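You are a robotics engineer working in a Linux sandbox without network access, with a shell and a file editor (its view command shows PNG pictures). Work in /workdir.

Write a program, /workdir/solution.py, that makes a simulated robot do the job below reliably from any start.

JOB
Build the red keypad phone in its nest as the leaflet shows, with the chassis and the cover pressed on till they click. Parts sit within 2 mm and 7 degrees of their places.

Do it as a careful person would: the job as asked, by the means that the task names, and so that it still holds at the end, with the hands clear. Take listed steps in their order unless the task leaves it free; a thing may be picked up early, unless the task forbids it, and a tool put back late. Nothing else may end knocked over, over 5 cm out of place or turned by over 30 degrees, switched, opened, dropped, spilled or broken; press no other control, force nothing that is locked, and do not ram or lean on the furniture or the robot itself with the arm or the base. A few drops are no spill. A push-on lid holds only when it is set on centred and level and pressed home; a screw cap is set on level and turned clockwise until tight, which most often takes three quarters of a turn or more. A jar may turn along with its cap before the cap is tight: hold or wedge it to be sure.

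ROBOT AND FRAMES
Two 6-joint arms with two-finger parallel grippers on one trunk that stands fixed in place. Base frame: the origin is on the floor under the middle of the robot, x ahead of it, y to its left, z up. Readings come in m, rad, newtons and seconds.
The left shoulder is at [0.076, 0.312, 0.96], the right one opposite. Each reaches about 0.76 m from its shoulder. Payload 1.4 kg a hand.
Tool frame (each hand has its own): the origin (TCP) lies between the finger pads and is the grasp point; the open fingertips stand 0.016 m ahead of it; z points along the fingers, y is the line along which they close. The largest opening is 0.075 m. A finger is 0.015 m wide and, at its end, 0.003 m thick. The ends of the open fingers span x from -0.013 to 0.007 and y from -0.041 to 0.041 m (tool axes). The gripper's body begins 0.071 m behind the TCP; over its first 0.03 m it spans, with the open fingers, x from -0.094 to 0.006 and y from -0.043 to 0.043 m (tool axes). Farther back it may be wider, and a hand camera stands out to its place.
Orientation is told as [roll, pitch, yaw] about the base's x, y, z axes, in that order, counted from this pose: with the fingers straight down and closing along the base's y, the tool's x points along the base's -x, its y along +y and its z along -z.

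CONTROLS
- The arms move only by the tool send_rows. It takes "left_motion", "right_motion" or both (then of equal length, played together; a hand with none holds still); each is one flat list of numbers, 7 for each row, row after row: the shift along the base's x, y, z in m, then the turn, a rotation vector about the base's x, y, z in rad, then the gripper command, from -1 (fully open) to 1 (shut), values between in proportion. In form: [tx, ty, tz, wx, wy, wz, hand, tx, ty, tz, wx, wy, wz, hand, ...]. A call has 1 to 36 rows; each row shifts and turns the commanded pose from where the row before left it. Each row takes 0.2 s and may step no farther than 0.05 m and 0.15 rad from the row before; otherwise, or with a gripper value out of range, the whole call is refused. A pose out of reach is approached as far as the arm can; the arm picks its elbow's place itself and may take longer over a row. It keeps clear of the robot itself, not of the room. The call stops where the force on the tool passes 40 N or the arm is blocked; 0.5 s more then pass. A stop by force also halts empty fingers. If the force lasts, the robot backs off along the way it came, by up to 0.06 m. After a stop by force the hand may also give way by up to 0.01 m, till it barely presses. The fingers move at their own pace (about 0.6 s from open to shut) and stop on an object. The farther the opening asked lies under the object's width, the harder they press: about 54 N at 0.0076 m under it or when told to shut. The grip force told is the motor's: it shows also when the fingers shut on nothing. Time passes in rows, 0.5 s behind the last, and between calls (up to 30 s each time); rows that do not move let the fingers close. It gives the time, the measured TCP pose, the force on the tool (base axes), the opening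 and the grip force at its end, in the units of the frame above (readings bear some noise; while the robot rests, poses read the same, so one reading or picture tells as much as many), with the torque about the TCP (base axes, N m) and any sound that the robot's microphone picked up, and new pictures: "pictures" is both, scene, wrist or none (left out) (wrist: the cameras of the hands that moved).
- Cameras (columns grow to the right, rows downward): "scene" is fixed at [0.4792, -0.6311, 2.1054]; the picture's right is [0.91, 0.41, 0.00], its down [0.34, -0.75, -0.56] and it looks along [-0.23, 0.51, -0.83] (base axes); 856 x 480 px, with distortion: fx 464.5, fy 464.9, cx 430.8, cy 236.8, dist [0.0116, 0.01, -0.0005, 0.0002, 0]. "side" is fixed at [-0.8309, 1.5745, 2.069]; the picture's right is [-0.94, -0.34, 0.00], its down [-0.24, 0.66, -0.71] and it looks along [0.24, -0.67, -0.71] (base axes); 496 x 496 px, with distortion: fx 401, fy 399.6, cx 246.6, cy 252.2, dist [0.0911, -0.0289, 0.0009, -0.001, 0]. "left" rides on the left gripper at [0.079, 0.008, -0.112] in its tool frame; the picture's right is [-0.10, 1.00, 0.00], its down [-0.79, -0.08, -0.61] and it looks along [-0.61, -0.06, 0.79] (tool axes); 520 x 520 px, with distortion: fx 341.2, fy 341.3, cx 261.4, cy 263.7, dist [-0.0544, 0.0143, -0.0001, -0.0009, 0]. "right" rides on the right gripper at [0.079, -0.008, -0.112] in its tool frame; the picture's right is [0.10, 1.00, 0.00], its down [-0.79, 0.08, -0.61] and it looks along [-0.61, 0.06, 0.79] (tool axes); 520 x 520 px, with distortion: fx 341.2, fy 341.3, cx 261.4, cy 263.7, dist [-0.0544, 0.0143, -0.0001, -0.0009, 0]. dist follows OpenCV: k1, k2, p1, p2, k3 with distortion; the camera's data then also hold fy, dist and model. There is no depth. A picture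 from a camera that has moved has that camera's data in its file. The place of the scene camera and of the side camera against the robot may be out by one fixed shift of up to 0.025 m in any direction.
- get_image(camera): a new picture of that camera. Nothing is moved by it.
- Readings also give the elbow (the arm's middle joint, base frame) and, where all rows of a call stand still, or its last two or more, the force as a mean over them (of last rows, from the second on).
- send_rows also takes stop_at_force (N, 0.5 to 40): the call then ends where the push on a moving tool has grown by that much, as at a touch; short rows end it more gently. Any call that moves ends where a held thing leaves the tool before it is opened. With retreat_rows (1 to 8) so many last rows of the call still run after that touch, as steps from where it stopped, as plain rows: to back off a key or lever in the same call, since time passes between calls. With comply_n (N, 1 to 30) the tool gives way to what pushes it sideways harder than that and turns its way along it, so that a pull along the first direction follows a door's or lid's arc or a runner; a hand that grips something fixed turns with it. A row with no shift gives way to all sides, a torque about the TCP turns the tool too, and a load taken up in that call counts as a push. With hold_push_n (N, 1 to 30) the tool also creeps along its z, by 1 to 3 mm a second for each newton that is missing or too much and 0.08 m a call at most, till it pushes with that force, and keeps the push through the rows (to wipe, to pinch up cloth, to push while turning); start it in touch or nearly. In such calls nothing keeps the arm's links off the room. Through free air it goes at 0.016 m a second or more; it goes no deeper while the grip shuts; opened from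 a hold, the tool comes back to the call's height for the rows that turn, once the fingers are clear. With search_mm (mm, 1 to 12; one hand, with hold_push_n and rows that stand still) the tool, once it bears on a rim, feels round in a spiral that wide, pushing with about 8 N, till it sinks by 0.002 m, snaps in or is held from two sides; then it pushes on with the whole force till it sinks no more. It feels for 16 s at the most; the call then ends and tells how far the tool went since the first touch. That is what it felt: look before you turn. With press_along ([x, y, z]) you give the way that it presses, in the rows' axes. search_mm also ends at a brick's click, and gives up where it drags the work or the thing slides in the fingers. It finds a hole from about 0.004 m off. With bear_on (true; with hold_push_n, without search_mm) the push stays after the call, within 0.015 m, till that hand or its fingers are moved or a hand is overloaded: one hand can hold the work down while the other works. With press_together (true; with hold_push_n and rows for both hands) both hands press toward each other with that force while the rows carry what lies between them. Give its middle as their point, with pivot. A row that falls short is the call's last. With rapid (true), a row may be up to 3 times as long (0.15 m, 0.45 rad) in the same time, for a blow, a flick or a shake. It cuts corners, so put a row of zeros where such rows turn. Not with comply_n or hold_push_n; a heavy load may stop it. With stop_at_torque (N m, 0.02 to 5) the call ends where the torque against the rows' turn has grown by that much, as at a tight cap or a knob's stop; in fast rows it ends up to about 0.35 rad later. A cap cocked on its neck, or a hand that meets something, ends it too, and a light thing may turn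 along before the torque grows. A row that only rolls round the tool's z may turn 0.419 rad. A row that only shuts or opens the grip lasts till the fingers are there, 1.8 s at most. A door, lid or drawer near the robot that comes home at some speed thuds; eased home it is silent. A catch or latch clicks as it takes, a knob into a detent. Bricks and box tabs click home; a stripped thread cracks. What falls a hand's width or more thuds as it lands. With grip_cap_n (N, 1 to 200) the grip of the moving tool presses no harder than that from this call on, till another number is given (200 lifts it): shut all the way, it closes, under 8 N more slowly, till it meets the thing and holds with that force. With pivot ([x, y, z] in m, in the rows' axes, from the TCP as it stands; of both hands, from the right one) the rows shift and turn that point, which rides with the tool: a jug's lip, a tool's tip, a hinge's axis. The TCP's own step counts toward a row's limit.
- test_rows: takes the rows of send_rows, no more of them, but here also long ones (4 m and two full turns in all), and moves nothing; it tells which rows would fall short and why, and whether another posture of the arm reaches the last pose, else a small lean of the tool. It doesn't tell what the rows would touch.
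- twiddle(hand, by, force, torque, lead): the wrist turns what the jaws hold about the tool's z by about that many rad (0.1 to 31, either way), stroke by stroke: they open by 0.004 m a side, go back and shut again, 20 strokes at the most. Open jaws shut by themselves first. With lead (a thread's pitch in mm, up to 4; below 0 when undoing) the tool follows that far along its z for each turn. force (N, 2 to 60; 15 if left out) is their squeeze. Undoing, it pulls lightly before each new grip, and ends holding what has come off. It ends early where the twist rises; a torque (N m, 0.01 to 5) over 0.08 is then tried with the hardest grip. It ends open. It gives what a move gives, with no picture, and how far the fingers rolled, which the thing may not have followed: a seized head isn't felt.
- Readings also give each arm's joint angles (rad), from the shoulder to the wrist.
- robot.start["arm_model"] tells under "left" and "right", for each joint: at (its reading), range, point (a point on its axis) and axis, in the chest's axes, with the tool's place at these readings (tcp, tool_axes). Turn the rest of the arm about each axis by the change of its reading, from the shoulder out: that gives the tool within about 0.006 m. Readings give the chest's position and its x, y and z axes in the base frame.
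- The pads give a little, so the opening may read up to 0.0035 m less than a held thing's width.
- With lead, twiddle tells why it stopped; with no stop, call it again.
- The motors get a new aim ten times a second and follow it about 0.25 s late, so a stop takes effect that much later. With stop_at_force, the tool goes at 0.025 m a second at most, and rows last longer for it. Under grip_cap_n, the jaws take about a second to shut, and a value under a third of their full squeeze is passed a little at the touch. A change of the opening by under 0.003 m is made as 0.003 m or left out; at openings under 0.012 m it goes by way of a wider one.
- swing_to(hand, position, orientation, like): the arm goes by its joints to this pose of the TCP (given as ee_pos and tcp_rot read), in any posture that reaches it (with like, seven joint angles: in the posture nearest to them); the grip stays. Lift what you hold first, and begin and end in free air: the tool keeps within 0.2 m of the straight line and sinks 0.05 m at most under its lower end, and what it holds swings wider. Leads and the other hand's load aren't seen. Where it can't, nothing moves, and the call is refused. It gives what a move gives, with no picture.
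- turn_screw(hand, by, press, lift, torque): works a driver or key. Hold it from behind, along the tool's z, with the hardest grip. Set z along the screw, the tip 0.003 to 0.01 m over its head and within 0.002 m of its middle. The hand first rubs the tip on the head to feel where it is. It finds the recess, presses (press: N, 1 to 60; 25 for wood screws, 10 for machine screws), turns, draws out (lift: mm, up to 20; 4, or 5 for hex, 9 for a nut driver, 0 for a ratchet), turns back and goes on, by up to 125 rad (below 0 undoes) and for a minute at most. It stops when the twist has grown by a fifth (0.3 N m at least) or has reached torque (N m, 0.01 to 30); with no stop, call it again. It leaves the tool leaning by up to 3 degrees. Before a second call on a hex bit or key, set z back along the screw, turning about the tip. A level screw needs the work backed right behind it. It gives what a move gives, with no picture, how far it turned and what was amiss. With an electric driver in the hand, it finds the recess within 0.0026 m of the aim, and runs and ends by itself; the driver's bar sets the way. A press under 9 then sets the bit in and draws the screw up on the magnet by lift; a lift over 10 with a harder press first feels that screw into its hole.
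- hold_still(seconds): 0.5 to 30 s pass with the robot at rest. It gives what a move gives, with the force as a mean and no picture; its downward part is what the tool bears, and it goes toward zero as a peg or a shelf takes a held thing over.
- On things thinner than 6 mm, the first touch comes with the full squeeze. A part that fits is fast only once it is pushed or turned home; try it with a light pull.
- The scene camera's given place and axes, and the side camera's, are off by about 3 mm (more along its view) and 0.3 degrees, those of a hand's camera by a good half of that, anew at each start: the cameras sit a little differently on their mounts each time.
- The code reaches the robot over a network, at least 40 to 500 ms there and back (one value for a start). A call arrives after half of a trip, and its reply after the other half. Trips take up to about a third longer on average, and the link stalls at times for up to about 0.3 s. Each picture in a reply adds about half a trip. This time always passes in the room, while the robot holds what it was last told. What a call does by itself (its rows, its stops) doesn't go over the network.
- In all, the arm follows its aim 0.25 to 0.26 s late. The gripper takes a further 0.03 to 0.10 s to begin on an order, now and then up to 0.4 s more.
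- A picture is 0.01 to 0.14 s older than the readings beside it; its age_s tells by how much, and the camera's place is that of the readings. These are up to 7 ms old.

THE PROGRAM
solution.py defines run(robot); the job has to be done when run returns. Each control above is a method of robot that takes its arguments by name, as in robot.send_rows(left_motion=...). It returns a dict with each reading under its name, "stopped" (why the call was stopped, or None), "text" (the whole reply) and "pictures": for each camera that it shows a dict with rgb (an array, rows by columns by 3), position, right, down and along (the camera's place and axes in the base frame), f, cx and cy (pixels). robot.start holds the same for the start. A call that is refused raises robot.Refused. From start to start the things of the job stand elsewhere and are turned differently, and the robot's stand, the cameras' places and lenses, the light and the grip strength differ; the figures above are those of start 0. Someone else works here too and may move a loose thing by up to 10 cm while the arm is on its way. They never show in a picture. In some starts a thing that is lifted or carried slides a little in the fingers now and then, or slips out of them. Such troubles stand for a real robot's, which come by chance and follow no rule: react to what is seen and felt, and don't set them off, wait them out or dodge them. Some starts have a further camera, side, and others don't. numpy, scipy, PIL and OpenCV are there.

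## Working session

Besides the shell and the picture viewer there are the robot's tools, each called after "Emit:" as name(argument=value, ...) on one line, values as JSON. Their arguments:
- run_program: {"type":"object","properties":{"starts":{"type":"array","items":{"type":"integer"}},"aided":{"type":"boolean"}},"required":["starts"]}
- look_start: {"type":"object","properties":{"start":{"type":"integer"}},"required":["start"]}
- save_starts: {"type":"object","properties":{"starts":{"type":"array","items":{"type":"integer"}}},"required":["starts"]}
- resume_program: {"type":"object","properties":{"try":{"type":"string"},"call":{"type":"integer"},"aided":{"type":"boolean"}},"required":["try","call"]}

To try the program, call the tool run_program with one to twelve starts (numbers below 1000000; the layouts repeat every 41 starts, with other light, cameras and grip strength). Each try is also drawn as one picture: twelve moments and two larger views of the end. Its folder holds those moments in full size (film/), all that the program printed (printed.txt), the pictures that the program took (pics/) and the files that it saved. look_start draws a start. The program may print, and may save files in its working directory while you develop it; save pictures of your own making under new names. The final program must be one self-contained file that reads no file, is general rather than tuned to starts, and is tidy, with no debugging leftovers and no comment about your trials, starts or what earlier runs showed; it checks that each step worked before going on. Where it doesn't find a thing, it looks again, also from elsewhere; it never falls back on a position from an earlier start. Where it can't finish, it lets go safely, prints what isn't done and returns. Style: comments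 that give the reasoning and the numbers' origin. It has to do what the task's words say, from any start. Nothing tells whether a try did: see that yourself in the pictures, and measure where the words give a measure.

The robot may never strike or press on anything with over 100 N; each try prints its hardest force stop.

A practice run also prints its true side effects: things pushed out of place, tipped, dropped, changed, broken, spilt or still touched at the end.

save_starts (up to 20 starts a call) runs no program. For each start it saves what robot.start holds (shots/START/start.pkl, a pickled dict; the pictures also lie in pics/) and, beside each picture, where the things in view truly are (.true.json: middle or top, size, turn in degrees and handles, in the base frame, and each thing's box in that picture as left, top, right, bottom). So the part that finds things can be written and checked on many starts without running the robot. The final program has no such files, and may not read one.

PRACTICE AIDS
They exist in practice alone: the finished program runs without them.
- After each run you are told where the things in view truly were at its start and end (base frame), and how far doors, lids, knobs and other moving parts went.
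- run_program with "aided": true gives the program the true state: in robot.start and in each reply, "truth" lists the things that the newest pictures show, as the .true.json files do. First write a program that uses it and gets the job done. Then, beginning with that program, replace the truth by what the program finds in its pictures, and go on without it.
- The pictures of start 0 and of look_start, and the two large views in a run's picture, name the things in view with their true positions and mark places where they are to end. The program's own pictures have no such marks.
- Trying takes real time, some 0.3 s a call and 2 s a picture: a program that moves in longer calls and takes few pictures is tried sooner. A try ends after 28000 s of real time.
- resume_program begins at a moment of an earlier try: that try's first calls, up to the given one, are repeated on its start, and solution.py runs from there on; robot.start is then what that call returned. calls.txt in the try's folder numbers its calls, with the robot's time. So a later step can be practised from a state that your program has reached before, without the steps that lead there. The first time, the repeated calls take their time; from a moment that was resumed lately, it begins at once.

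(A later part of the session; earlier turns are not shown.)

View /workdir/view/ortho0.png

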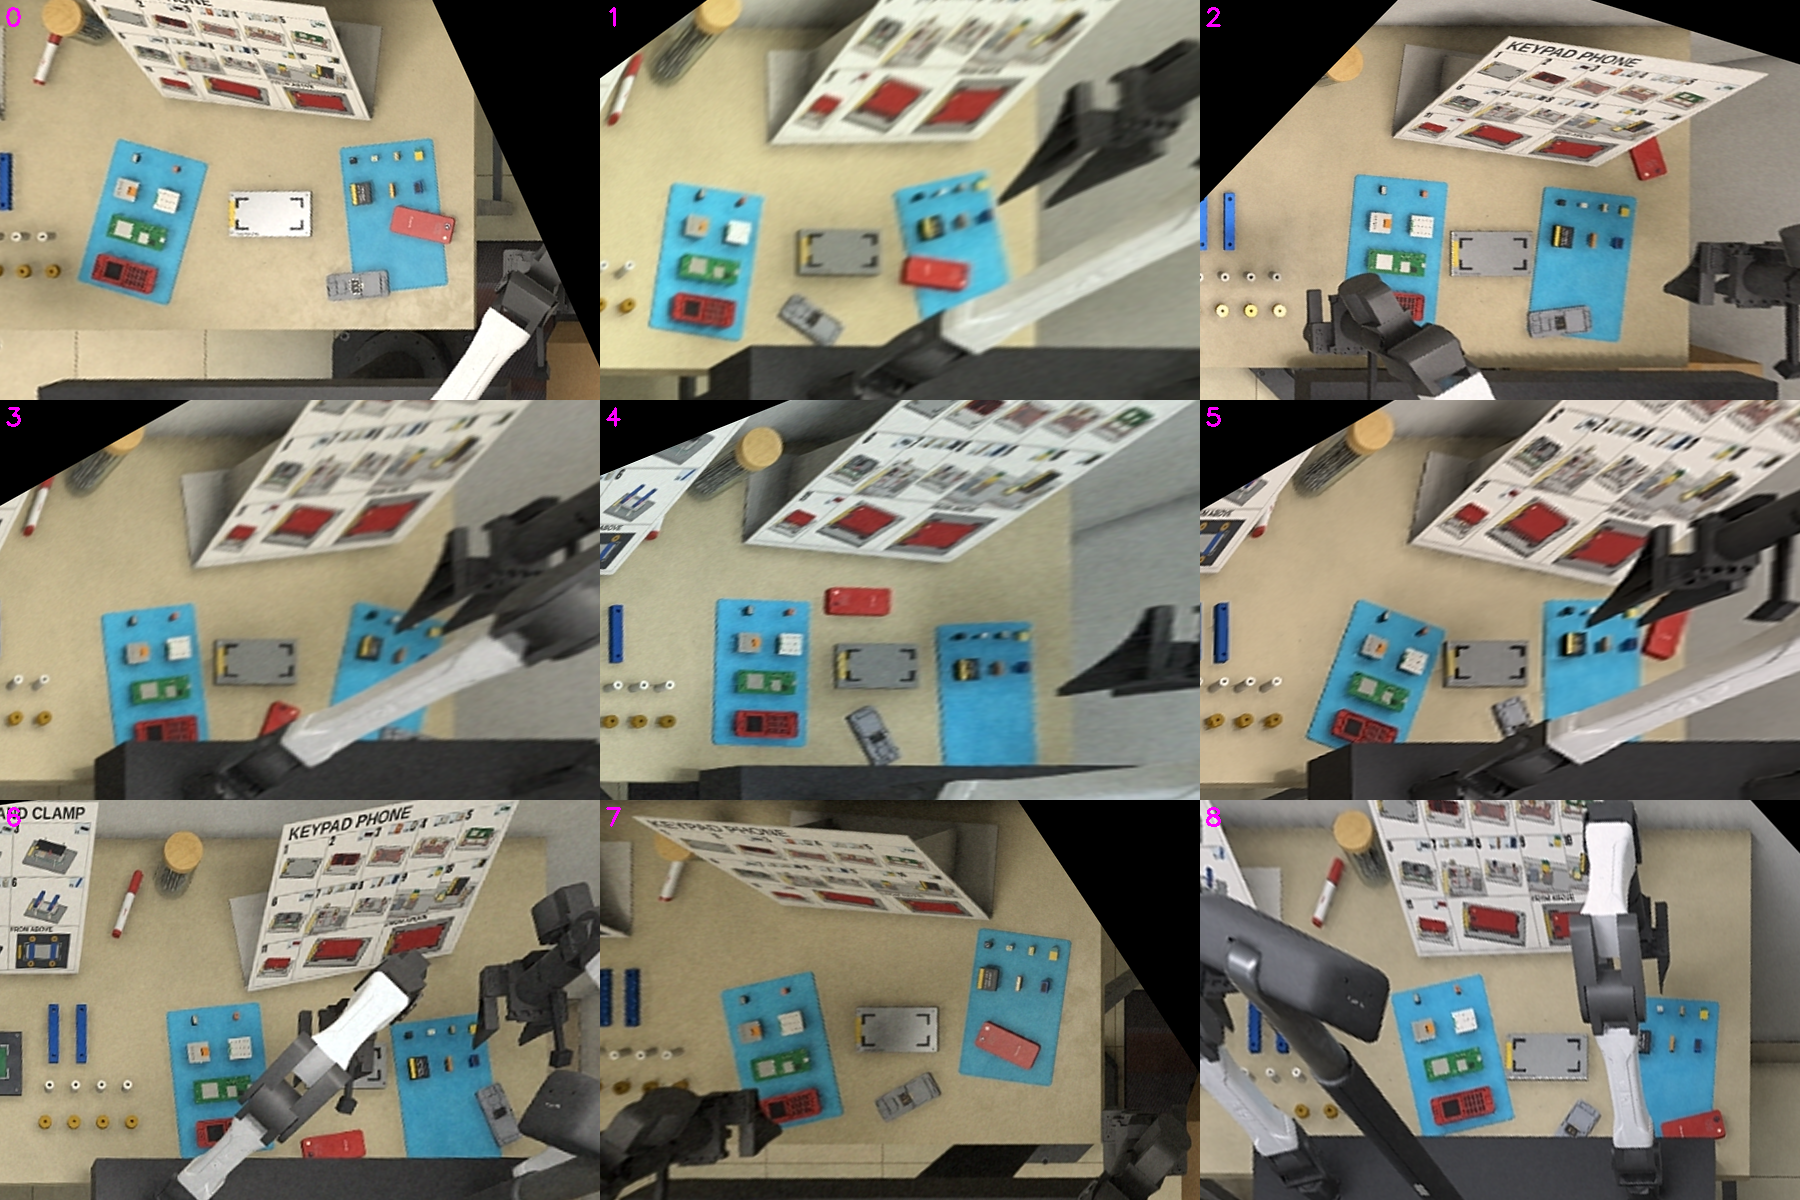

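```bash
cd /workdir; cat > solution.py <<'E'
import numpy as np, pickle, os
from scipy.spatial.transform import Rotation as Rot
R0=np.diag([-1.,1,-1])
def rpy(r,p,y): return Rot.from_euler('xyz',[r,p,y]).as_matrix()@R0
class Arm:
    def __init__(s,robot,side):
        s.r=robot; s.side=side; s.last=robot.start
        s.p=np.array(robot.start[side+'_ee_pos']); s.R=rpy(*robot.start[side+'_tcp_rot']); s.g=-1
    def go(s,p,R,g=None,pics=None,step=0.03,**kw):
        p=np.array(p,float)
        if g is not None: s.g=g
        w=Rot.from_matrix(R@s.R.T).as_rotvec(); d=p-s.p
        n=int(max(1,np.ceil(np.linalg.norm(d)/step),np.ceil(np.linalg.norm(w)/0.12)))
        rows=(list(d/n)+list(w/n)+[s.g])*n+([0]*6+[s.g])*2
        if pics: kw['pictures']=pics
        o=s.r.send_rows(**{s.side+'_motion':[float(x) for x in rows]},**kw)
        s.p=p; s.R=R; s.last=o
        print(s.side,'cmd',p.round(4),'got',o[s.side+'_ee_pos'],o[s.side+'_tcp_rot'],o[s.side+'_force'],o['stopped'])
        return o
def run(robot):
    print(os.getcwd(), os.listdir('.'))
    L=Arm(robot,'left'); log=[]
    L.go([0.4,0.35,1.0],rpy(0,0,0))
    for y,z in [(0.17,1.02),(0.05,1.02),(-0.07,1.02),(-0.07,0.94),(0.05,0.94),(0.17,0.94),(0.17,0.87),(0.05,0.87),(-0.07,0.87)]:
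        o=L.go([0.64+(z-0.87)*0.35,y,z+0.03],rpy(0,-0.75,-0.1),pics='wrist'); log.append(o)
    print(o['text'])
    L.go([0.45,0.05,0.95],rpy(0,0,0))
    for x,y in [(0.5,0.06),(0.40,0.35),(0.48,0.32),(0.57,0.3),(0.63,0.3)]:
        o=L.go([x,y,0.80],rpy(0,0,0),pics='wrist'); log.append(o)
    L.go([0.35,0.45,0.95],rpy(0,0,0))
    Rr=Arm(robot,'right')
    for x,y in [(0.38,-0.12),(0.5,-0.25),(0.56,-0.14),(0.57,-0.22),(0.63,-0.14),(0.63,-0.22)]:
        o=Rr.go([x,y,0.80],rpy(0,0,0),pics='wrist'); log.append(o)
    pickle.dump(log,open('log.pkl','wb'))
E
```

```text
(no output)
```

Emit:
run_program(starts=[0], aided=true)

```text
start 0: the program ran to its end; ended at 47 s after 23 calls; force stops 0; side effects: sp nut1 was pushed out of place; picture: runs/004_start0/film.png
truly, at the start (base frame, m): face shell middle [0.364, 0.348, 0.755], turned -106.0 degrees; earpiece middle [0.596, 0.327, 0.752], turned -106.0 degrees; display middle [0.533, 0.344, 0.752], turned -106.0 degrees; keypad middle [0.51, 0.264, 0.752], turned -106.0 degrees; main board middle [0.446, 0.325, 0.751], turned -106.0 degrees; camera middle [0.591, -0.109, 0.753], turned -84.0 degrees; torch lamp middle [0.595, -0.153, 0.753], turned -84.0 degrees; loudspeaker middle [0.536, -0.24, 0.753], turned -84.0 degrees; vibration motor middle [0.6, -0.197, 0.753], turned -84.0 degrees; small battery middle [0.524, -0.126, 0.753], turned -84.0 degrees; aerial middle [0.531, -0.188, 0.753], turned -84.0 degrees; test card middle [0.605, -0.24, 0.75], turned -84.0 degrees; chassis middle [0.339, -0.117, 0.748], turned -85.0 degrees; battery cover middle [0.462, -0.248, 0.747], turned 77.0 degrees; thumb nut middle [0.369, 0.494, 0.747], turned -90.0 degrees; thumb nut middle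 [0.369, 0.552, 0.747], turned -90.0 degrees
truly, at the end (base frame, m): face shell middle [0.366, 0.374, 0.755], turned -121.0 degrees; display middle [0.533, 0.344, 0.752], turned -106.0 degrees; keypad middle [0.51, 0.264, 0.752], turned -106.0 degrees; main board middle [0.446, 0.325, 0.751], turned -106.0 degrees; camera middle [0.591, -0.109, 0.753], turned -84.0 degrees; torch lamp middle [0.595, -0.153, 0.753], turned -84.0 degrees; loudspeaker middle [0.536, -0.24, 0.753], turned -84.0 degrees; vibration motor middle [0.6, -0.197, 0.753], turned -84.0 degrees; small battery middle [0.524, -0.126, 0.753], turned -84.0 degrees; aerial middle [0.531, -0.188, 0.753], turned -84.0 degrees; test card middle [0.605, -0.24, 0.75], turned -84.0 degrees; chassis middle [0.339, -0.117, 0.748], turned -85.0 degrees; battery cover middle [0.462, -0.248, 0.747], turned 77.0 degrees; blue parts mat middle [0.478, -0.187, 0.745], turned -84.0 degrees; thumb nut middle [0.369, 0.668, 0.747], turned -90.0 degrees; thumb nut middle [0.369, 0.552, 0.747], turned -90.0 degrees
 -0.377, -0.04] [-2.4, -0.7, -0.4] None
left cmd [0.64 0.17 0.9 ] got [0.4805, 0.433, 0.8668] [-0.012, -0.367, -0.04] [3.1, 0.2, -1.2] None
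left cmd [0.64 0.05 0.9 ] got [0.4788, 0.3152, 0.8679] [-0.019, -0.37, -0.044] [5.8, 1.2, 0.2] None
left cmd [ 0.64 -0.07  0.9 ] got [0.4799, 0.1958, 0.8703] [-0.019, -0.379, -0.046] [-1.4, 0.3, -1.0] None
clock: 18.2
left_ee_pos: [0.4799, 0.1958, 0.8703]
left_tcp_rot: [-0.019, -0.379, -0.046]
left_force: [-1.4, 0.3, -1.0]
left_mean force: [-3.0, 0.87, -0.43]
left_torque: [-0.03, -0.02, -0.03]
left_opening: 0.075
left_grip_force: 0.1
left_joint angles: [0.246, 0.497, 0.0, 1.644, 0.625, 1.627, 0.187]
left_elbow: [0.202, 0.2641, 1.192]
right_ee_pos: [0.3358, -0.5137, 0.9556]
right_tcp_rot: [-0.014, -0.002, -0.003]
right_force: [1.4, 0.2, -0.4]
right_mean force: [-0.3, 0.27, 0.01]
right_torque: [0.02, -0.01, 0.0]
right_opening: 0.075
right_grip_force: 0.1
right_joint angles: [-0.585, 0.429, 0.0, 1.398, 1.304, 1.581, -0.581]
right_elbow: [0.1682, -0.372, 1.1999]
left joints allow a turn about the tool's z of: [2.269, -1.92]
chest position: [-0.0002, 0.0001, 0.96]
chest axes: [[1.0, 0.0, 0.0], [0.0, 1.0, 0.0], [0.0, 0.0, 1.0]]
left cmd [0.45 0.05 0.95] got [0.2915, 0.3127, 0.9185] [0.028, 0.375, 0.061] [0.8, -0.5, 0.1] None
left cmd [0.5  0.06 0.8 ] got [0.3399, 0.3221, 0.7727] [0.026, 0.379, 0.061] [-2.0, -1.0, 2.2] None
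left cmd [0.4  0.35 0.8 ] got [0.2441, 0.615, 0.7713] [0.033, 0.368, 0.063] [-1.5, -1.6, 0.7] None
left cmd [0.48 0.32 0.8 ] got [0.3228, 0.5865, 0.7724] [0.033, 0.373, 0.058] [-1.3, -1.3, 0.4] None
left cmd [0.57 0.3  0.8 ] got [0.3867, 0.5747, 0.7725] [0.042, 0.37, 0.063] [8.8, 5.4, -0.3] None
left cmd [0.63 0.3  0.8 ] got [0.3875, 0.573, 0.7718] [0.043, 0.372, 0.059] [-5.9, -2.1, 1.5] None
left cmd [0.35 0.45 0.95] got [0.1101, 0.7202, 0.914] [0.026, 0.368, 0.059] [-0.5, -0.3, -0.5] None
right cmd [ 0.38 -0.12  0.8 ] got [0.376, -0.1212, 0.8001] [0.004, 0.0, 0.003] [-1.3, -0.8, 0.9] None
right cmd [ 0.5  -0.25  0.8 ] got [0.4979, -0.2502, 0.8004] [0.0, -0.003, -0.003] [-1.9, -0.3, 0.0] None
right cmd [ 0.56 -0.14  0.8 ] got [0.527, -0.1838, 0.7955] [-0.005, 0.028, 0.002] [0.9, -0.7, -1.0] None
right cmd [ 0.57 -0.22  0.8 ] got [0.5454, -0.2619, 0.8031] [0.0, -0.014, -0.003] [1.9, 0.4, 1.3] None
right cmd [ 0.63 -0.14  0.8 ] got [0.5474, -0.2594, 0.8052] [0.0, -0.017, -0.002] [-3.4, -0.3, 0.1] None
right cmd [ 0.63 -0.22  0.8 ] got [0.548, -0.3397, 0.8055] [-0.005, -0.021, -0.004] [-1.2, -0.4, 1.5] None
```

```bash
cd /workdir; ls runs/004_start0 runs/004_start0/*/; head -12 runs/004_start0/printed.txt; cat runs/004_start0/calls.txt | cut -c1-400 | head -30; python3 -c "
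import pickle
l=pickle.load(open('runs/004_start0/log.pkl','rb'))
for o in l[:2]+l[-4:]: print(o['text'][:900]); print()
print(l[0].keys())
"
```

```text
runs/004_start0:
calls.txt
film
film.png
log.pkl
pics
printed.txt
solution.py

runs/004_start0/film/:
00_0s.png
01_5s.png
02_5s.png
03_12s.png
04_18s.png
05_26s.png
06_26s.png
07_34s.png
08_41s.png
09_46s.png
10_46s.png
11_47s.png

runs/004_start0/pics/:
000_left.json
000_left.png
000_right.json
000_right.png
000_scene.json
000_scene.png
000_side.json
000_side.png
002_left.json
002_left.png
003_left.json
003_left.png
005_left.json
005_left.png
006_left.json
006_left.png
007_left.json
007_left.png
008_left.json
008_left.png
010_left.json
010_left.png
011_left.json
011_left.png
012_left.json
012_left.png
015_left.json
015_left.png
016_left.json
016_left.png
018_left.json
018_left.png
019_left.json
019_left.png
020_left.json
020_left.png
023_right.json
023_right.png
024_right.json
024_right.png
026_right.json
026_right.png
027_right.json
027_right.png
028_right.json
028_right.png
029_right.json
029_right.png
/workdir/runs/004_start0 ['.link', 'solution.py', 'printed.txt', 'pics']
left cmd [0.4  0.35 1.  ] got [0.3994, 0.3518, 1.0027] [0.0, -0.002, -0.002] [-0.3, 0.4, -0.4] None
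left cmd [0.6925 0.17   1.05  ] got [0.5389, 0.2661, 1.0255] [-0.016, -0.368, -0.044] [-3.9, 0.8, -1.8] None
left cmd [0.6925 0.05   1.05  ] got [0.5371, 0.2291, 1.0192] [-0.014, -0.361, -0.047] [-2.1, -0.7, -0.5] None
left cmd [ 0.6925 -0.07    1.05  ] got [0.5343, 0.1963, 1.0203] [-0.017, -0.372, -0.045] [1.5, 0.0, -0.2] None
left cmd [ 0.6645 -0.07    0.97  ] got [0.504, 0.197, 0.9391] [-0.018, -0.367, -0.044] [3.2, -0.7, 0.7] None
left cmd [0.6645 0.05   0.97  ] got [0.5055, 0.3141, 0.9386] [-0.01, -0.37, -0.04] [0.3, -0.3, -0.1] None
left cmd [0.6645 0.17   0.97  ] got [0.506, 0.4325, 0.9424] [-0.009, -0.377, -0.04] [-2.4, -0.7, -0.4] None
left cmd [0.64 0.17 0.9 ] got [0.4805, 0.433, 0.8668] [-0.012, -0.367, -0.04] [3.1, 0.2, -1.2] None
left cmd [0.64 0.05 0.9 ] got [0.4788, 0.3152, 0.8679] [-0.019, -0.37, -0.044] [5.8, 1.2, 0.2] None
left cmd [ 0.64 -0.07  0.9 ] got [0.4799, 0.1958, 0.8703] [-0.019, -0.379, -0.046] [-1.4, 0.3, -1.0] None
clock: 18.2
1 2.5 s send_rows
2 4.3 s send_rows
3 5.4 s send_rows
4 6.5 s send_rows
5 8.2 s send_rows
6 10.3 s send_rows
7 12.3 s send_rows
8 14.0 s send_rows
9 16.1 s send_rows
10 18.2 s send_rows
11 20.9 s send_rows
12 23.1 s send_rows
13 26.4 s send_rows
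14 28.1 s send_rows
15 29.8 s send_rows
16 30.8 s send_rows
17 34.3 s send_rows
18 38.3 s send_rows
19 40.6 s send_rows
20 42.1 s send_rows
21 43.8 s send_rows
22 44.7 s send_rows
23 46.4 s send_rows
clock: 4.3
left_ee_pos: [0.5389, 0.2661, 1.0255]
left_tcp_rot: [-0.016, -0.368, -0.044]
left_force: [-3.9, 0.8, -1.8]
left_torque: [0.0, -0.08, -0.04]
left_opening: 0.075
left_grip_force: 0.1
left_joint angles: [0.066, 0.873, 0.0, 0.37, 1.531, 1.564, 0.023]
left_elbow: [0.2818, 0.2851, 1.13]
left hand out of reach, approached as far as the arm can: row 6 (row 6: joint 4 at its end (1 is at the shoulder); short by 0.011 m and 0.017 rad)
right_ee_pos: [0.3358, -0.5137, 0.9555]
right_tcp_rot: [-0.014, -0.002, -0.003]
right_force: [-0.4, 0.2, -0.5]
right_torque: [-0.01, -0.03, -0.02]
right_opening: 0.075
right_grip_force: 0.1
right_joint angles: [-0.585, 0.429, 0.0, 1.398, 1.304, 1.581, -0.581]
right_elbow: [0.1679, -0.3719, 1.2]
left joints allow a turn about the tool's z of: [2.094, -2.094]
chest position: [-0.0002, 0.0001, 0.96]
chest axes: [[1.0, 0.0, 0.0], [0.0, 1.0, 0.0], [0.0, 0.0, 1.

clock: 5.4
left_ee_pos: [0.5371, 0.2291, 1.0192]
left_tcp_rot: [-0.014, -0.361, -0.047]
left_force: [-2.1, -0.7, -0.5]
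left_torque: [-0.02, 0.02, -0.05]
left_opening: 0.075
left_grip_force: 0.2
left_joint angles: [0.147, 0.878, 0.0, 0.387, 1.515, 1.592, 0.093]
left_elbow: [0.2811, 0.2678, 1.1291]
left hand out of reach, approached as far as the arm can: row 2 (row 2: joint 4 at its end (1 is at the shoulder); short by 0.013 m and 0.0 rad)
right_ee_pos: [0.3356, -0.5139, 0.9555]
right_tcp_rot: [-0.014, -0.002, -0.003]
right_force: [-0.9, -0.8, 0.2]
right_torque: [0.03, 0.01, -0.03]
right_opening: 0.075
right_grip_force: 0.1
right_joint angles: [-0.585, 0.429, 0.0, 1.398, 1.304, 1.581, -0.581]
right_elbow: [0.1679, -0.3719, 1.2]
left joints allow a turn about the tool's z of: [2.094, -1.92]
chest position: [-0.0002, 0.0001, 0.96]
chest axes: [[1.0, 0.0, 0.0], [0.0, 1.0, 0.0], [0.0, 0.0, 1.

clock: 42.1
left_ee_pos: [0.1097, 0.7206, 0.915]
left_tcp_rot: [0.028, 0.366, 0.059]
left_force: [-0.8, -0.6, -1.3]
left_torque: [0.02, -0.06, 0.02]
left_opening: 0.075
left_grip_force: 0.1
left_joint angles: [-1.229, 0.78, 0.0, 1.11, 1.375, 1.918, -1.154]
left_elbow: [0.1292, 0.4939, 1.1478]
right_ee_pos: [0.527, -0.1838, 0.7955]
right_tcp_rot: [-0.005, 0.028, 0.002]
right_force: [0.9, -0.7, -1.0]
right_torque: [-0.03, 0.03, 0.05]
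right_opening: 0.075
right_grip_force: 0.1
right_joint angles: [0.223, 1.403, 0.0, 0.286, 1.48, 1.571, 0.222]
right_elbow: [0.3331, -0.2379, 1.004]
right hand out of reach, approached as far as the arm can: row 4 (row 4: joint 4 at its end (1 is at the shoulder); short by 0.024 m and 0.0 rad)
right joints allow a turn about the tool's z of: [0.0, -2.269]
chest position: [-0.0002, 0.0001, 0.96]
chest axes: [[1.0, 0.0, 0.0], [0.0, 1.0, 0.0], [0.0, 0.0, 1.0]]

clock: 43.8
left_ee_pos: [0.1098, 0.7206, 0.9151]
left_tcp_rot: [0.028, 0.366, 0.059]
left_force: [-0.4, 0.5, -1.0]
left_mean force: [-0.06, -0.23, -0.46]
left_torque: [-0.01, -0.07, 0.05]
left_opening: 0.075
left_grip_force: 0.1
left_joint angles: [-1.229, 0.78, 0.0, 1.11, 1.375, 1.918, -1.154]
left_elbow: [0.1292, 0.4939, 1.1478]
right_ee_pos: [0.5454, -0.2619, 0.8031]
right_tcp_rot: [0.0, -0.014, -0.003]
right_force: [1.9, 0.4, 1.3]
right_mean force: [0.78, -0.31, 0.43]
right_torque: [-0.03, 0.0, -0.04]
right_opening: 0.075
right_grip_force: 0.1
right_joint angles: [0.072, 1.325, 0.0, 0.408, 1.396, 1.573, 0.075]
right_elbow: [0.335, -0.2798, 1.0241]
right joints allow a turn about the tool's z of: [1.92, -2.094]
chest position: [-0.0002, 0.0001, 0.96]
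chest axes: [[1.0, 0.0, 0.0], [0.0, 1.0, 0.0], [0.0, 0.0, 1.0]]

clock: 44.7
left_ee_pos: [0.1097, 0.7206, 0.9151]
left_tcp_rot: [0.028, 0.366, 0.059]
left_force: [-0.5, -0.6, -0.8]
left_torque: [-0.01, -0.03, 0.04]
left_opening: 0.075
left_grip_force: 0.1
left_joint angles: [-1.229, 0.78, 0.0, 1.108, 1.375, 1.918, -1.154]
left_elbow: [0.1292, 0.4939, 1.1478]
right_ee_pos: [0.5474, -0.2594, 0.8052]
right_tcp_rot: [0.0, -0.017, -0.002]
right_force: [-3.4, -0.3, 0.1]
right_torque: [0.0, 0.0, 0.01]
right_opening: 0.075
right_grip_force: 0.1
right_joint angles: [0.077, 1.367, 0.0, 0.314, 1.443, 1.573, 0.079]
right_elbow: [0.338, -0.279, 1.0139]
right hand out of reach, approached as far as the arm can: row 1 (row 1: joint 4 at its end (1 is at the shoulder); short by 0.021 m and 0.0 rad)
right joints allow a turn about the tool's z of: [0.175, -0.349]
chest position: [-0.0002, 0.0001, 0.96]
chest axes: [[1.0, 0.0, 0.0], [0.0, 1.0, 0.0], [0.0, 0.0, 1.0]]

clock: 46.4
left_ee_pos: [0.1098, 0.7206, 0.9152]
left_tcp_rot: [0.028, 0.366, 0.059]
left_force: [-0.1, 0.0, -1.2]
left_mean force: [-0.12, -0.6, -0.62]
left_torque: [0.03, -0.04, 0.02]
left_opening: 0.075
left_grip_force: 0.1
left_joint angles: [-1.229, 0.78, 0.0, 1.108, 1.375, 1.918, -1.154]
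left_elbow: [0.1292, 0.4939, 1.1478]
right_ee_pos: [0.548, -0.3397, 0.8055]
right_tcp_rot: [-0.005, -0.021, -0.004]
right_force: [-1.2, -0.4, 1.5]
right_mean force: [-3.83, 0.32, 0.83]
right_torque: [-0.03, -0.04, -0.01]
right_opening: 0.075
right_grip_force: 0.0
right_joint angles: [-0.073, 1.367, 0.0, 0.312, 1.442, 1.574, -0.07]
right_elbow: [0.338, -0.3209, 1.013]
right joints allow a turn about the tool's z of: [2.094, -1.92]
chest position: [-0.0002, 0.0001, 0.96]
chest axes: [[1.0, 0.0, 0.0], [0.0, 1.0, 0.0], [0.0, 0.0, 1.0]]

dict_keys(['stopped', 'text', 'clock', 'left_ee_pos', 'left_tcp_rot', 'left_force', 'left_torque', 'left_opening', 'left_grip_force', 'left_joint angles', 'left_elbow', 'left hand out of reach, approached as far as the arm can', 'right_ee_pos', 'right_tcp_rot', 'right_force', 'right_torque', 'right_opening', 'right_grip_force', 'right_joint angles', 'right_elbow', "left joints allow a turn about the tool's z of", 'chest position', 'chest axes', 'truth', 'pictures'])
```

View /workdir/runs/004_start0/film.png

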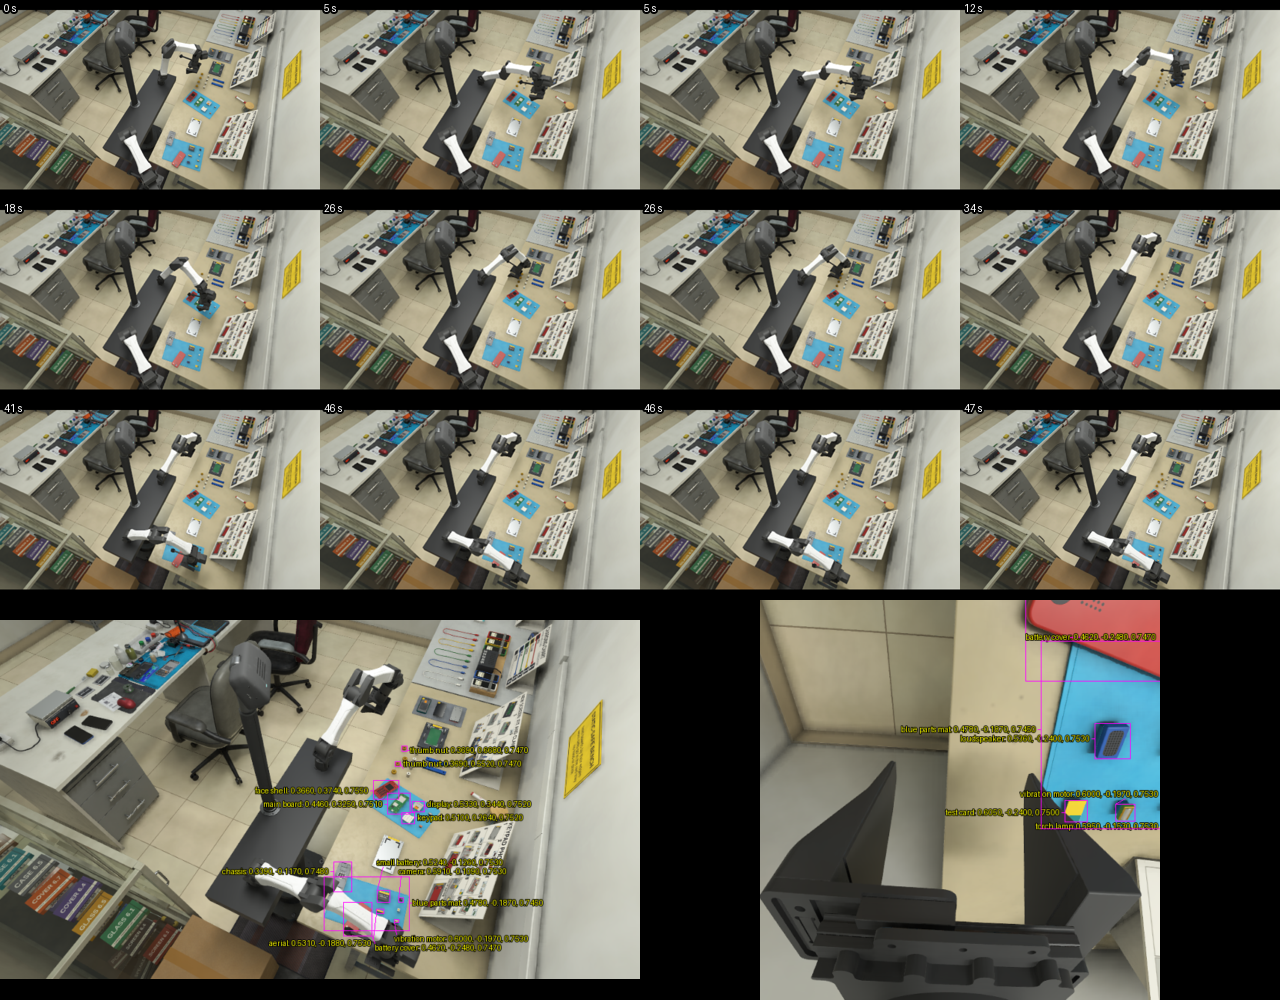

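```bash
cd /workdir; cat > tools/kin.py <<'E'
import numpy as np
from scipy.spatial.transform import Rotation as Rot
R0=np.diag([-1.,1,-1])
def rpy(r,p,y): return Rot.from_euler('xyz',[r,p,y]).as_matrix()@R0
def rv(w): return Rot.from_rotvec(w).as_matrix()
class Kin:
    def __init__(s,start,side):
        m=start['arm_model'][side]; idx=[0,1,3,4,5,6]; s.idx=idx
        s.at=np.array(m['at'])[idx]; s.rng=np.array(m['range'])[idx]
        c=np.array(start['chest position'])
        s.pt=np.array(m['point'])[idx]+c; s.ax=np.array(m['axis'])[idx]; s.ax/=np.linalg.norm(s.ax,axis=1)[:,None]
        s.tcp=np.array(m['tcp'])+c; U,_,V=np.linalg.svd(np.array(m['tool_axes']).T); s.R=U@V
    def fk(s,q,jac=False):
        R=np.eye(3); t=np.zeros(3); A=[];P=[]
        for i in range(6):
            A.append(R@s.ax[i]); P.append(R@s.pt[i]+t)
            Ri=rv(s.ax[i]*(q[i]-s.at[i])); t=R@(s.pt[i]-Ri@s.pt[i])+t; R=R@Ri
        p=R@s.tcp+t
        if not jac: return p,R@s.R
        J=np.array([np.r_[np.cross(a,p-o),a] for a,o in zip(A,P)]).T
        return p,R@s.R,J,np.array(P)
    def ik(s,p,R,q=None):
        q=s.at.copy() if q is None else np.array(q,float)
        for i in range(60):
            pp,RR,J,_=s.fk(q,True)
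            e=np.r_[p-pp,Rot.from_matrix(R@RR.T).as_rotvec()]
            if np.abs(e).max()<1e-5: break
            dq=J.T@np.linalg.solve(J@J.T+1e-5*np.eye(6),e)
            q=np.clip(q+dq*min(1,0.4/np.abs(dq).max()),s.rng[:,0],s.rng[:,1])
        return q,np.abs(e).max()<1e-3
E
cat > tools/a3.py <<'E'
import pickle,sys; sys.path.insert(0,'tools')
from kin import *
np.set_printoptions(precision=3,suppress=True)
st=pickle.load(open('shots/0/start.pkl','rb'))
l=pickle.load(open('runs/004_start0/log.pkl','rb'))
K={s:Kin(st,s) for s in('left','right')}
for o in l[::3]:
  for s in K:
    p,R=K[s].fk(np.array(o[s+'_joint angles'])[K[s].idx]); print(s,(p-o[s+'_ee_pos'])*1000,Rot.from_matrix(R@rpy(*o[s+'_tcp_rot']).T).as_rotvec())
for y,z in [(0.17,1.02),(0.05,1.02),(-0.07,1.02),(-0.07,0.94),(0.05,0.94),(0.17,0.94),(0.17,0.87),(0.05,0.87),(-0.07,0.87)]:
  for s in K:
    print(s,y,z,K[s].ik(np.array([0.60+(z-0.87)*0.2,y,z+0.03]),rpy(0,-0.85,-0.1)))
for t in (0,10,20,30,40):
  for x in np.arange(0.7,0.3,-0.005):
    q,ok=K['left'].ik(np.array([x,0.3,0.76]),rpy(0,-np.radians(t),0))
    if ok and q[2]>0.5: print(t,x,q); break
E
python3 tools/a3.py
```

```text
left [-0.121  0.181 -0.269] [0.    0.001 0.003]
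right [-0.274  0.249  0.09 ] [-0.    -0.001 -0.001]
left [-0.251 -0.239  0.082] [ 0.001  0.001 -0.   ]
right [-0.274  0.249 -0.01 ] [-0.    -0.001 -0.001]
left [0.144 0.073 0.101] [-0.002 -0.001 -0.   ]
right [-0.374  0.249 -0.01 ] [-0.    -0.001 -0.001]
left [0.06  0.104 0.017] [-0.    -0.003  0.   ]
right [-0.274  0.249 -0.01 ] [-0.    -0.001 -0.001]
left [-0.109  0.021 -0.298] [ 0.001 -0.    -0.001]
right [-0.148  0.5   -0.01 ] [-0.    -0.001 -0.001]
left [-0.651  0.085 -0.086] [-0.     0.001 -0.002]
right [ 0.1   -0.028  0.402] [-0.002 -0.002 -0.   ]
left [-0.395  0.423  0.228] [-0. -0.  0.]
right [-0.208  0.285 -0.094] [-0.001 -0.001 -0.   ]
left 0.17 1.02 (array([0.249, 0.739, 0.721, 0.837, 1.682, 0.098]), np.True_)
right 0.17 1.02 (array([0.789, 1.184, 0.115, 1.222, 2.189, 0.685]), np.False_)
left 0.05 1.02 (array([0.469, 1.112, 0.045, 1.169, 1.845, 0.25 ]), np.False_)
right 0.05 1.02 (array([0.648, 1.169, 0.035, 1.241, 2.107, 0.549]), np.False_)
left -0.07 1.02 (array([0.649, 1.096, 0.19 , 1.084, 1.974, 0.383]), np.False_)
right -0.07 1.02 (array([0.467, 1.115, 0.035, 1.226, 1.986, 0.398]), np.False_)
left -0.07 0.94 (array([0.666, 1.087, 0.447, 0.842, 1.985, 0.397]), np.False_)
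right -0.07 0.94 (array([0.481, 0.836, 0.858, 0.687, 1.996, 0.409]), np.True_)
left 0.05 0.94 (array([0.483, 0.821, 0.895, 0.613, 1.855, 0.26 ]), np.True_)
right 0.05 0.94 (array([0.664, 1.089, 0.435, 0.93 , 2.118, 0.564]), np.False_)
left 0.17 0.94 (array([0.257, 0.593, 1.286, 0.419, 1.688, 0.104]), np.True_)
right 0.17 0.94 (array([0.807, 1.134, 0.435, 0.961, 2.203, 0.701]), np.False_)
left 0.17 0.87 (array([0.265, 0.598, 1.562, 0.138, 1.694, 0.109]), np.True_)
right 0.17 0.87 (array([0.822, 1.17 , 0.572, 0.796, 2.213, 0.716]), np.False_)
left 0.05 0.87 (array([0.496, 0.78 , 1.246, 0.305, 1.865, 0.269]), np.True_)
right 0.05 0.87 (array([0.68 , 1.4  , 0.035, 1.026, 2.127, 0.578]), np.False_)
left -0.07 0.87 (array([0.681, 1.29 , 0.272, 0.819, 1.996, 0.409]), np.False_)
right -0.07 0.87 (array([0.494, 0.787, 1.222, 0.376, 2.005, 0.419]), np.True_)
0 0.5449999999999998 [0.    1.351 0.529 1.262 1.571 0.   ]
10 0.5849999999999999 [0.    1.318 0.58  1.069 1.571 0.   ]
20 0.6299999999999999 [0.    1.352 0.524 0.917 1.571 0.   ]
30 0.6699999999999999 [0.    1.349 0.573 0.696 1.571 0.   ]
40 0.7 [0.    1.298 0.749 0.397 1.571 0.   ]
```

```bash
cd /workdir; cat > solution.py <<'E'
import numpy as np, pickle, os
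from scipy.spatial.transform import Rotation as Rot
R0=np.diag([-1.,1,-1])
def rpy(r,p,y): return Rot.from_euler('xyz',[r,p,y]).as_matrix()@R0
class Arm:
    def __init__(s,robot,side):
        s.r=robot; s.side=side; s.last=robot.start
        s.p=np.array(robot.start[side+'_ee_pos']); s.R=rpy(*robot.start[side+'_tcp_rot']); s.g=-1
    def go(s,p,R,g=None,pics=None,step=0.03,**kw):
        p=np.array(p,float)
        if g is not None: s.g=g
        w=Rot.from_matrix(R@s.R.T).as_rotvec(); d=p-s.p
        n=int(max(1,np.ceil(np.linalg.norm(d)/step),np.ceil(np.linalg.norm(w)/0.12)))
        rows=(list(d/n)+list(w/n)+[s.g])*n+([0]*6+[s.g])*2
        if pics: kw['pictures']=pics
        o=s.r.send_rows(**{s.side+'_motion':[float(x) for x in rows]},**kw)
        s.p=p; s.R=R; s.last=o
        if 'out of reach' in o['text']:
            print('REACH'); s.p=np.array(o[s.side+'_ee_pos']); s.R=rpy(*o[s.side+'_tcp_rot'])
        print(s.side,'cmd',p.round(4),'got',o[s.side+'_ee_pos'],o[s.side+'_tcp_rot'],o[s.side+'_force'],o['stopped'])
        return o
def run(robot):
    L=Arm(robot,'left'); log=[]
    L.go([0.4,0.35,1.0],rpy(0,-0.8,0))
    for x,y,z in [(0.6,0.17,1.02),(0.58,0.05,1.0),(0.62,0.05,0.94),(0.64,0.17,0.94),(0.64,0.17,0.86),(0.63,0.05,0.86)]:
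        o=L.go([x,y,z],rpy(0,-0.85,-0.1),pics='wrist'); log.append(o)
    L.go([0.45,0.1,0.9],rpy(0,-0.3,0))
    for x,y in [(0.51,0.06),(0.41,0.35),(0.49,0.32),(0.56,0.3),(0.59,0.3)]:
        o=L.go([x,y,0.80],rpy(0,-0.35,0),pics='wrist'); log.append(o)
    L.go([0.35,0.45,0.95],rpy(0,0,0))
    Rr=Arm(robot,'right')
    Rr.go([0.4,-0.3,1.0],rpy(0,-0.8,0))
    for x,y,z in [(0.59,-0.08,1.0),(0.62,-0.07,0.94),(0.63,-0.07,0.86)]:
        o=Rr.go([x,y,z],rpy(0,-0.85,-0.1),pics='wrist'); log.append(o)
    Rr.go([0.45,-0.12,0.9],rpy(0,-0.3,0))
    for x,y in [(0.38,-0.12),(0.5,-0.25),(0.56,-0.14),(0.57,-0.22),(0.61,-0.14),(0.62,-0.22)]:
        o=Rr.go([x,y,0.80],rpy(0,-0.5,0),pics='wrist'); log.append(o)
    pickle.dump(log,open('log.pkl','wb'))
E
```

```text
(no output)
```

Emit:
run_program(starts=[0], aided=true)

```text
start 0: the program ran to its end; ended at 54 s after 25 calls; force stops 0; side effects: none; picture: runs/005_start0/film.png
truly, at the start (base frame, m): face shell middle [0.364, 0.348, 0.755], turned -106.0 degrees; earpiece middle [0.596, 0.327, 0.752], turned -106.0 degrees; display middle [0.533, 0.344, 0.752], turned -106.0 degrees; keypad middle [0.51, 0.264, 0.752], turned -106.0 degrees; main board middle [0.446, 0.325, 0.751], turned -106.0 degrees; camera middle [0.591, -0.109, 0.753], turned -84.0 degrees; torch lamp middle [0.595, -0.153, 0.753], turned -84.0 degrees; loudspeaker middle [0.536, -0.24, 0.753], turned -84.0 degrees; vibration motor middle [0.6, -0.197, 0.753], turned -84.0 degrees; small battery middle [0.524, -0.126, 0.753], turned -84.0 degrees; aerial middle [0.531, -0.188, 0.753], turned -84.0 degrees; test card middle [0.605, -0.24, 0.75], turned -84.0 degrees; chassis middle [0.339, -0.117, 0.748], turned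 -85.0 degrees; battery cover middle [0.462, -0.248, 0.747], turned 77.0 degrees; thumb nut middle [0.369, 0.494, 0.747], turned -90.0 degrees; thumb nut middle [0.369, 0.552, 0.747], turned -90.0 degrees
truly, at the end (base frame, m): face shell middle [0.364, 0.348, 0.755], turned -106.0 degrees; earpiece middle [0.596, 0.327, 0.752], turned -106.0 degrees; display middle [0.533, 0.344, 0.752], turned -106.0 degrees; keypad middle [0.51, 0.264, 0.752], turned -106.0 degrees; microphone middle [0.574, 0.246, 0.752], turned -106.0 degrees; main board middle [0.446, 0.325, 0.751], turned -106.0 degrees; camera middle [0.591, -0.109, 0.753], turned -84.0 degrees; torch lamp middle [0.595, -0.153, 0.753], turned -84.0 degrees; loudspeaker middle [0.536, -0.24, 0.753], turned -84.0 degrees; vibration motor middle [0.6, -0.197, 0.753], turned -84.0 degrees; small battery middle [0.524, -0.126, 0.753], turned -84.0 degrees; aerial middle [0.531, -0.188, 0.753], turned -84.0 degrees; test card middle [0.605, -0.24, 0.75], turned -84.0 degrees; chassis middle [0.339, -0.117, 0.748], turned -85.0 degrees; battery cover middle [0.462, -0.248, 0.747], turned 77.0 degrees; blue parts mat middle [0.478, -0.187, 0.745], turned -84.0 degrees
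] [1.2, 0.6, -0.3] None
left cmd [0.6  0.17 1.02] got [0.5996, 0.1725, 1.0226] [-0.002, -0.854, -0.103] [-1.8, 1.1, -1.1] None
left cmd [0.58 0.05 1.  ] got [0.5806, 0.0511, 1.0034] [-0.005, -0.851, -0.105] [-3.1, 1.8, -1.7] None
left cmd [0.62 0.05 0.94] got [0.6195, 0.0527, 0.9429] [0.002, -0.846, -0.099] [-2.8, 0.2, -0.3] None
left cmd [0.64 0.17 0.94] got [0.6382, 0.1716, 0.9357] [0.002, -0.839, -0.1] [1.4, -1.2, -0.1] None
left cmd [0.64 0.17 0.86] got [0.6406, 0.1699, 0.8631] [-0.002, -0.852, -0.098] [-0.1, 0.6, 1.2] None
left cmd [0.63 0.05 0.86] got [0.6306, 0.0492, 0.8629] [-0.004, -0.852, -0.105] [-1.7, 0.9, -0.5] None
left cmd [0.45 0.1  0.9 ] got [0.4496, 0.1009, 0.8956] [0.004, -0.3, -0.005] [-0.5, 1.1, -0.6] None
left cmd [0.51 0.06 0.8 ] got [0.5067, 0.0626, 0.7999] [-0.004, -0.346, 0.0] [-2.5, 0.7, 0.0] None
left cmd [0.41 0.35 0.8 ] got [0.4084, 0.3518, 0.7949] [0.002, -0.342, 0.005] [1.0, 0.0, -0.1] None
left cmd [0.49 0.32 0.8 ] got [0.4886, 0.3223, 0.8004] [-0.007, -0.354, 0.002] [-1.5, -0.1, -0.2] None
left cmd [0.56 0.3  0.8 ] got [0.5591, 0.2979, 0.8034] [-0.007, -0.354, 0.0] [-2.6, 0.6, 0.0] None
left cmd [0.59 0.3  0.8 ] got [0.5895, 0.2989, 0.8031] [-0.007, -0.354, 0.002] [-2.5, -0.2, -0.8] None
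left cmd [0.35 0.45 0.95] got [0.3547, 0.4482, 0.9461] [-0.003, 0.002, 0.0] [1.3, -0.6, -0.1] None
right cmd [ 0.4 -0.3  1. ] got [0.401, -0.3003, 0.9985] [0.007, -0.799, 0.0] [1.1, -0.6, 0.1] None
right cmd [ 0.59 -0.08  1.  ] got [0.5862, -0.0846, 1.0007] [0.007, -0.85, -0.105] [-2.5, -1.1, -0.9] None
right cmd [ 0.62 -0.07  0.94] got [0.6159, -0.0715, 0.9415] [0.002, -0.845, -0.105] [-1.1, 0.2, -0.4] None
right cmd [ 0.63 -0.07  0.86] got [0.6282, -0.0689, 0.8656] [0.007, -0.853, -0.11] [-0.8, -0.7, 0.3] None
right cmd [ 0.45 -0.12  0.9 ] got [0.4507, -0.1189, 0.8986] [0.005, -0.305, -0.004] [2.6, 1.2, 0.8] None
right cmd [ 0.38 -0.12  0.8 ] got [0.3789, -0.1183, 0.8003] [0.005, -0.496, -0.002] [0.6, 0.1, 0.8] None
right cmd [ 0.5  -0.25  0.8 ] got [0.4974, -0.249, 0.8017] [0.002, -0.508, -0.007] [-2.1, -0.1, -0.2] None
right cmd [ 0.56 -0.14  0.8 ] got [0.5617, -0.1393, 0.8029] [0.009, -0.504, -0.003] [-2.5, -0.5, -0.3] None
right cmd [ 0.57 -0.22  0.8 ] got [0.5697, -0.2209, 0.7958] [-0.002, -0.494, -0.007] [2.1, 0.9, -0.6] None
right cmd [ 0.61 -0.14  0.8 ] got [0.6105, -0.1403, 0.801] [0.007, -0.501, 0.0] [-8.8, -3.0, -0.5] None
right cmd [ 0.62 -0.22  0.8 ] got [0.6202, -0.2225, 0.7955] [-0.002, -0.49, -0.007] [2.2, 0.9, 0.0] None
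```

```bash
cd /workdir; cat > tools/a4.py <<'E'
import pickle,sys,cv2,numpy as np
l=pickle.load(open('runs/005_start0/log.pkl','rb'))
ims=[list(o['pictures'].values())[0]['rgb'][::-1,::-1,::-1] for o in l]
def sheet(name,idx,n,sc=1):
    a=[ims[i] for i in idx]
    while len(a)%n: a.append(a[0]*0)
    im=np.vstack([np.hstack(a[i:i+n]) for i in range(0,len(a),n)])
    cv2.imwrite('view/'+name,cv2.resize(im,None,fx=sc,fy=sc,interpolation=cv2.INTER_CUBIC))
sheet('leaf.png',[0,1,11,3,2,12,4,5,13],3)
sheet('parts.png',[6,7,8,9,10,14,15,16,17,18,19],4)
E
python3 tools/a4.py
```

```text
(no output)
```

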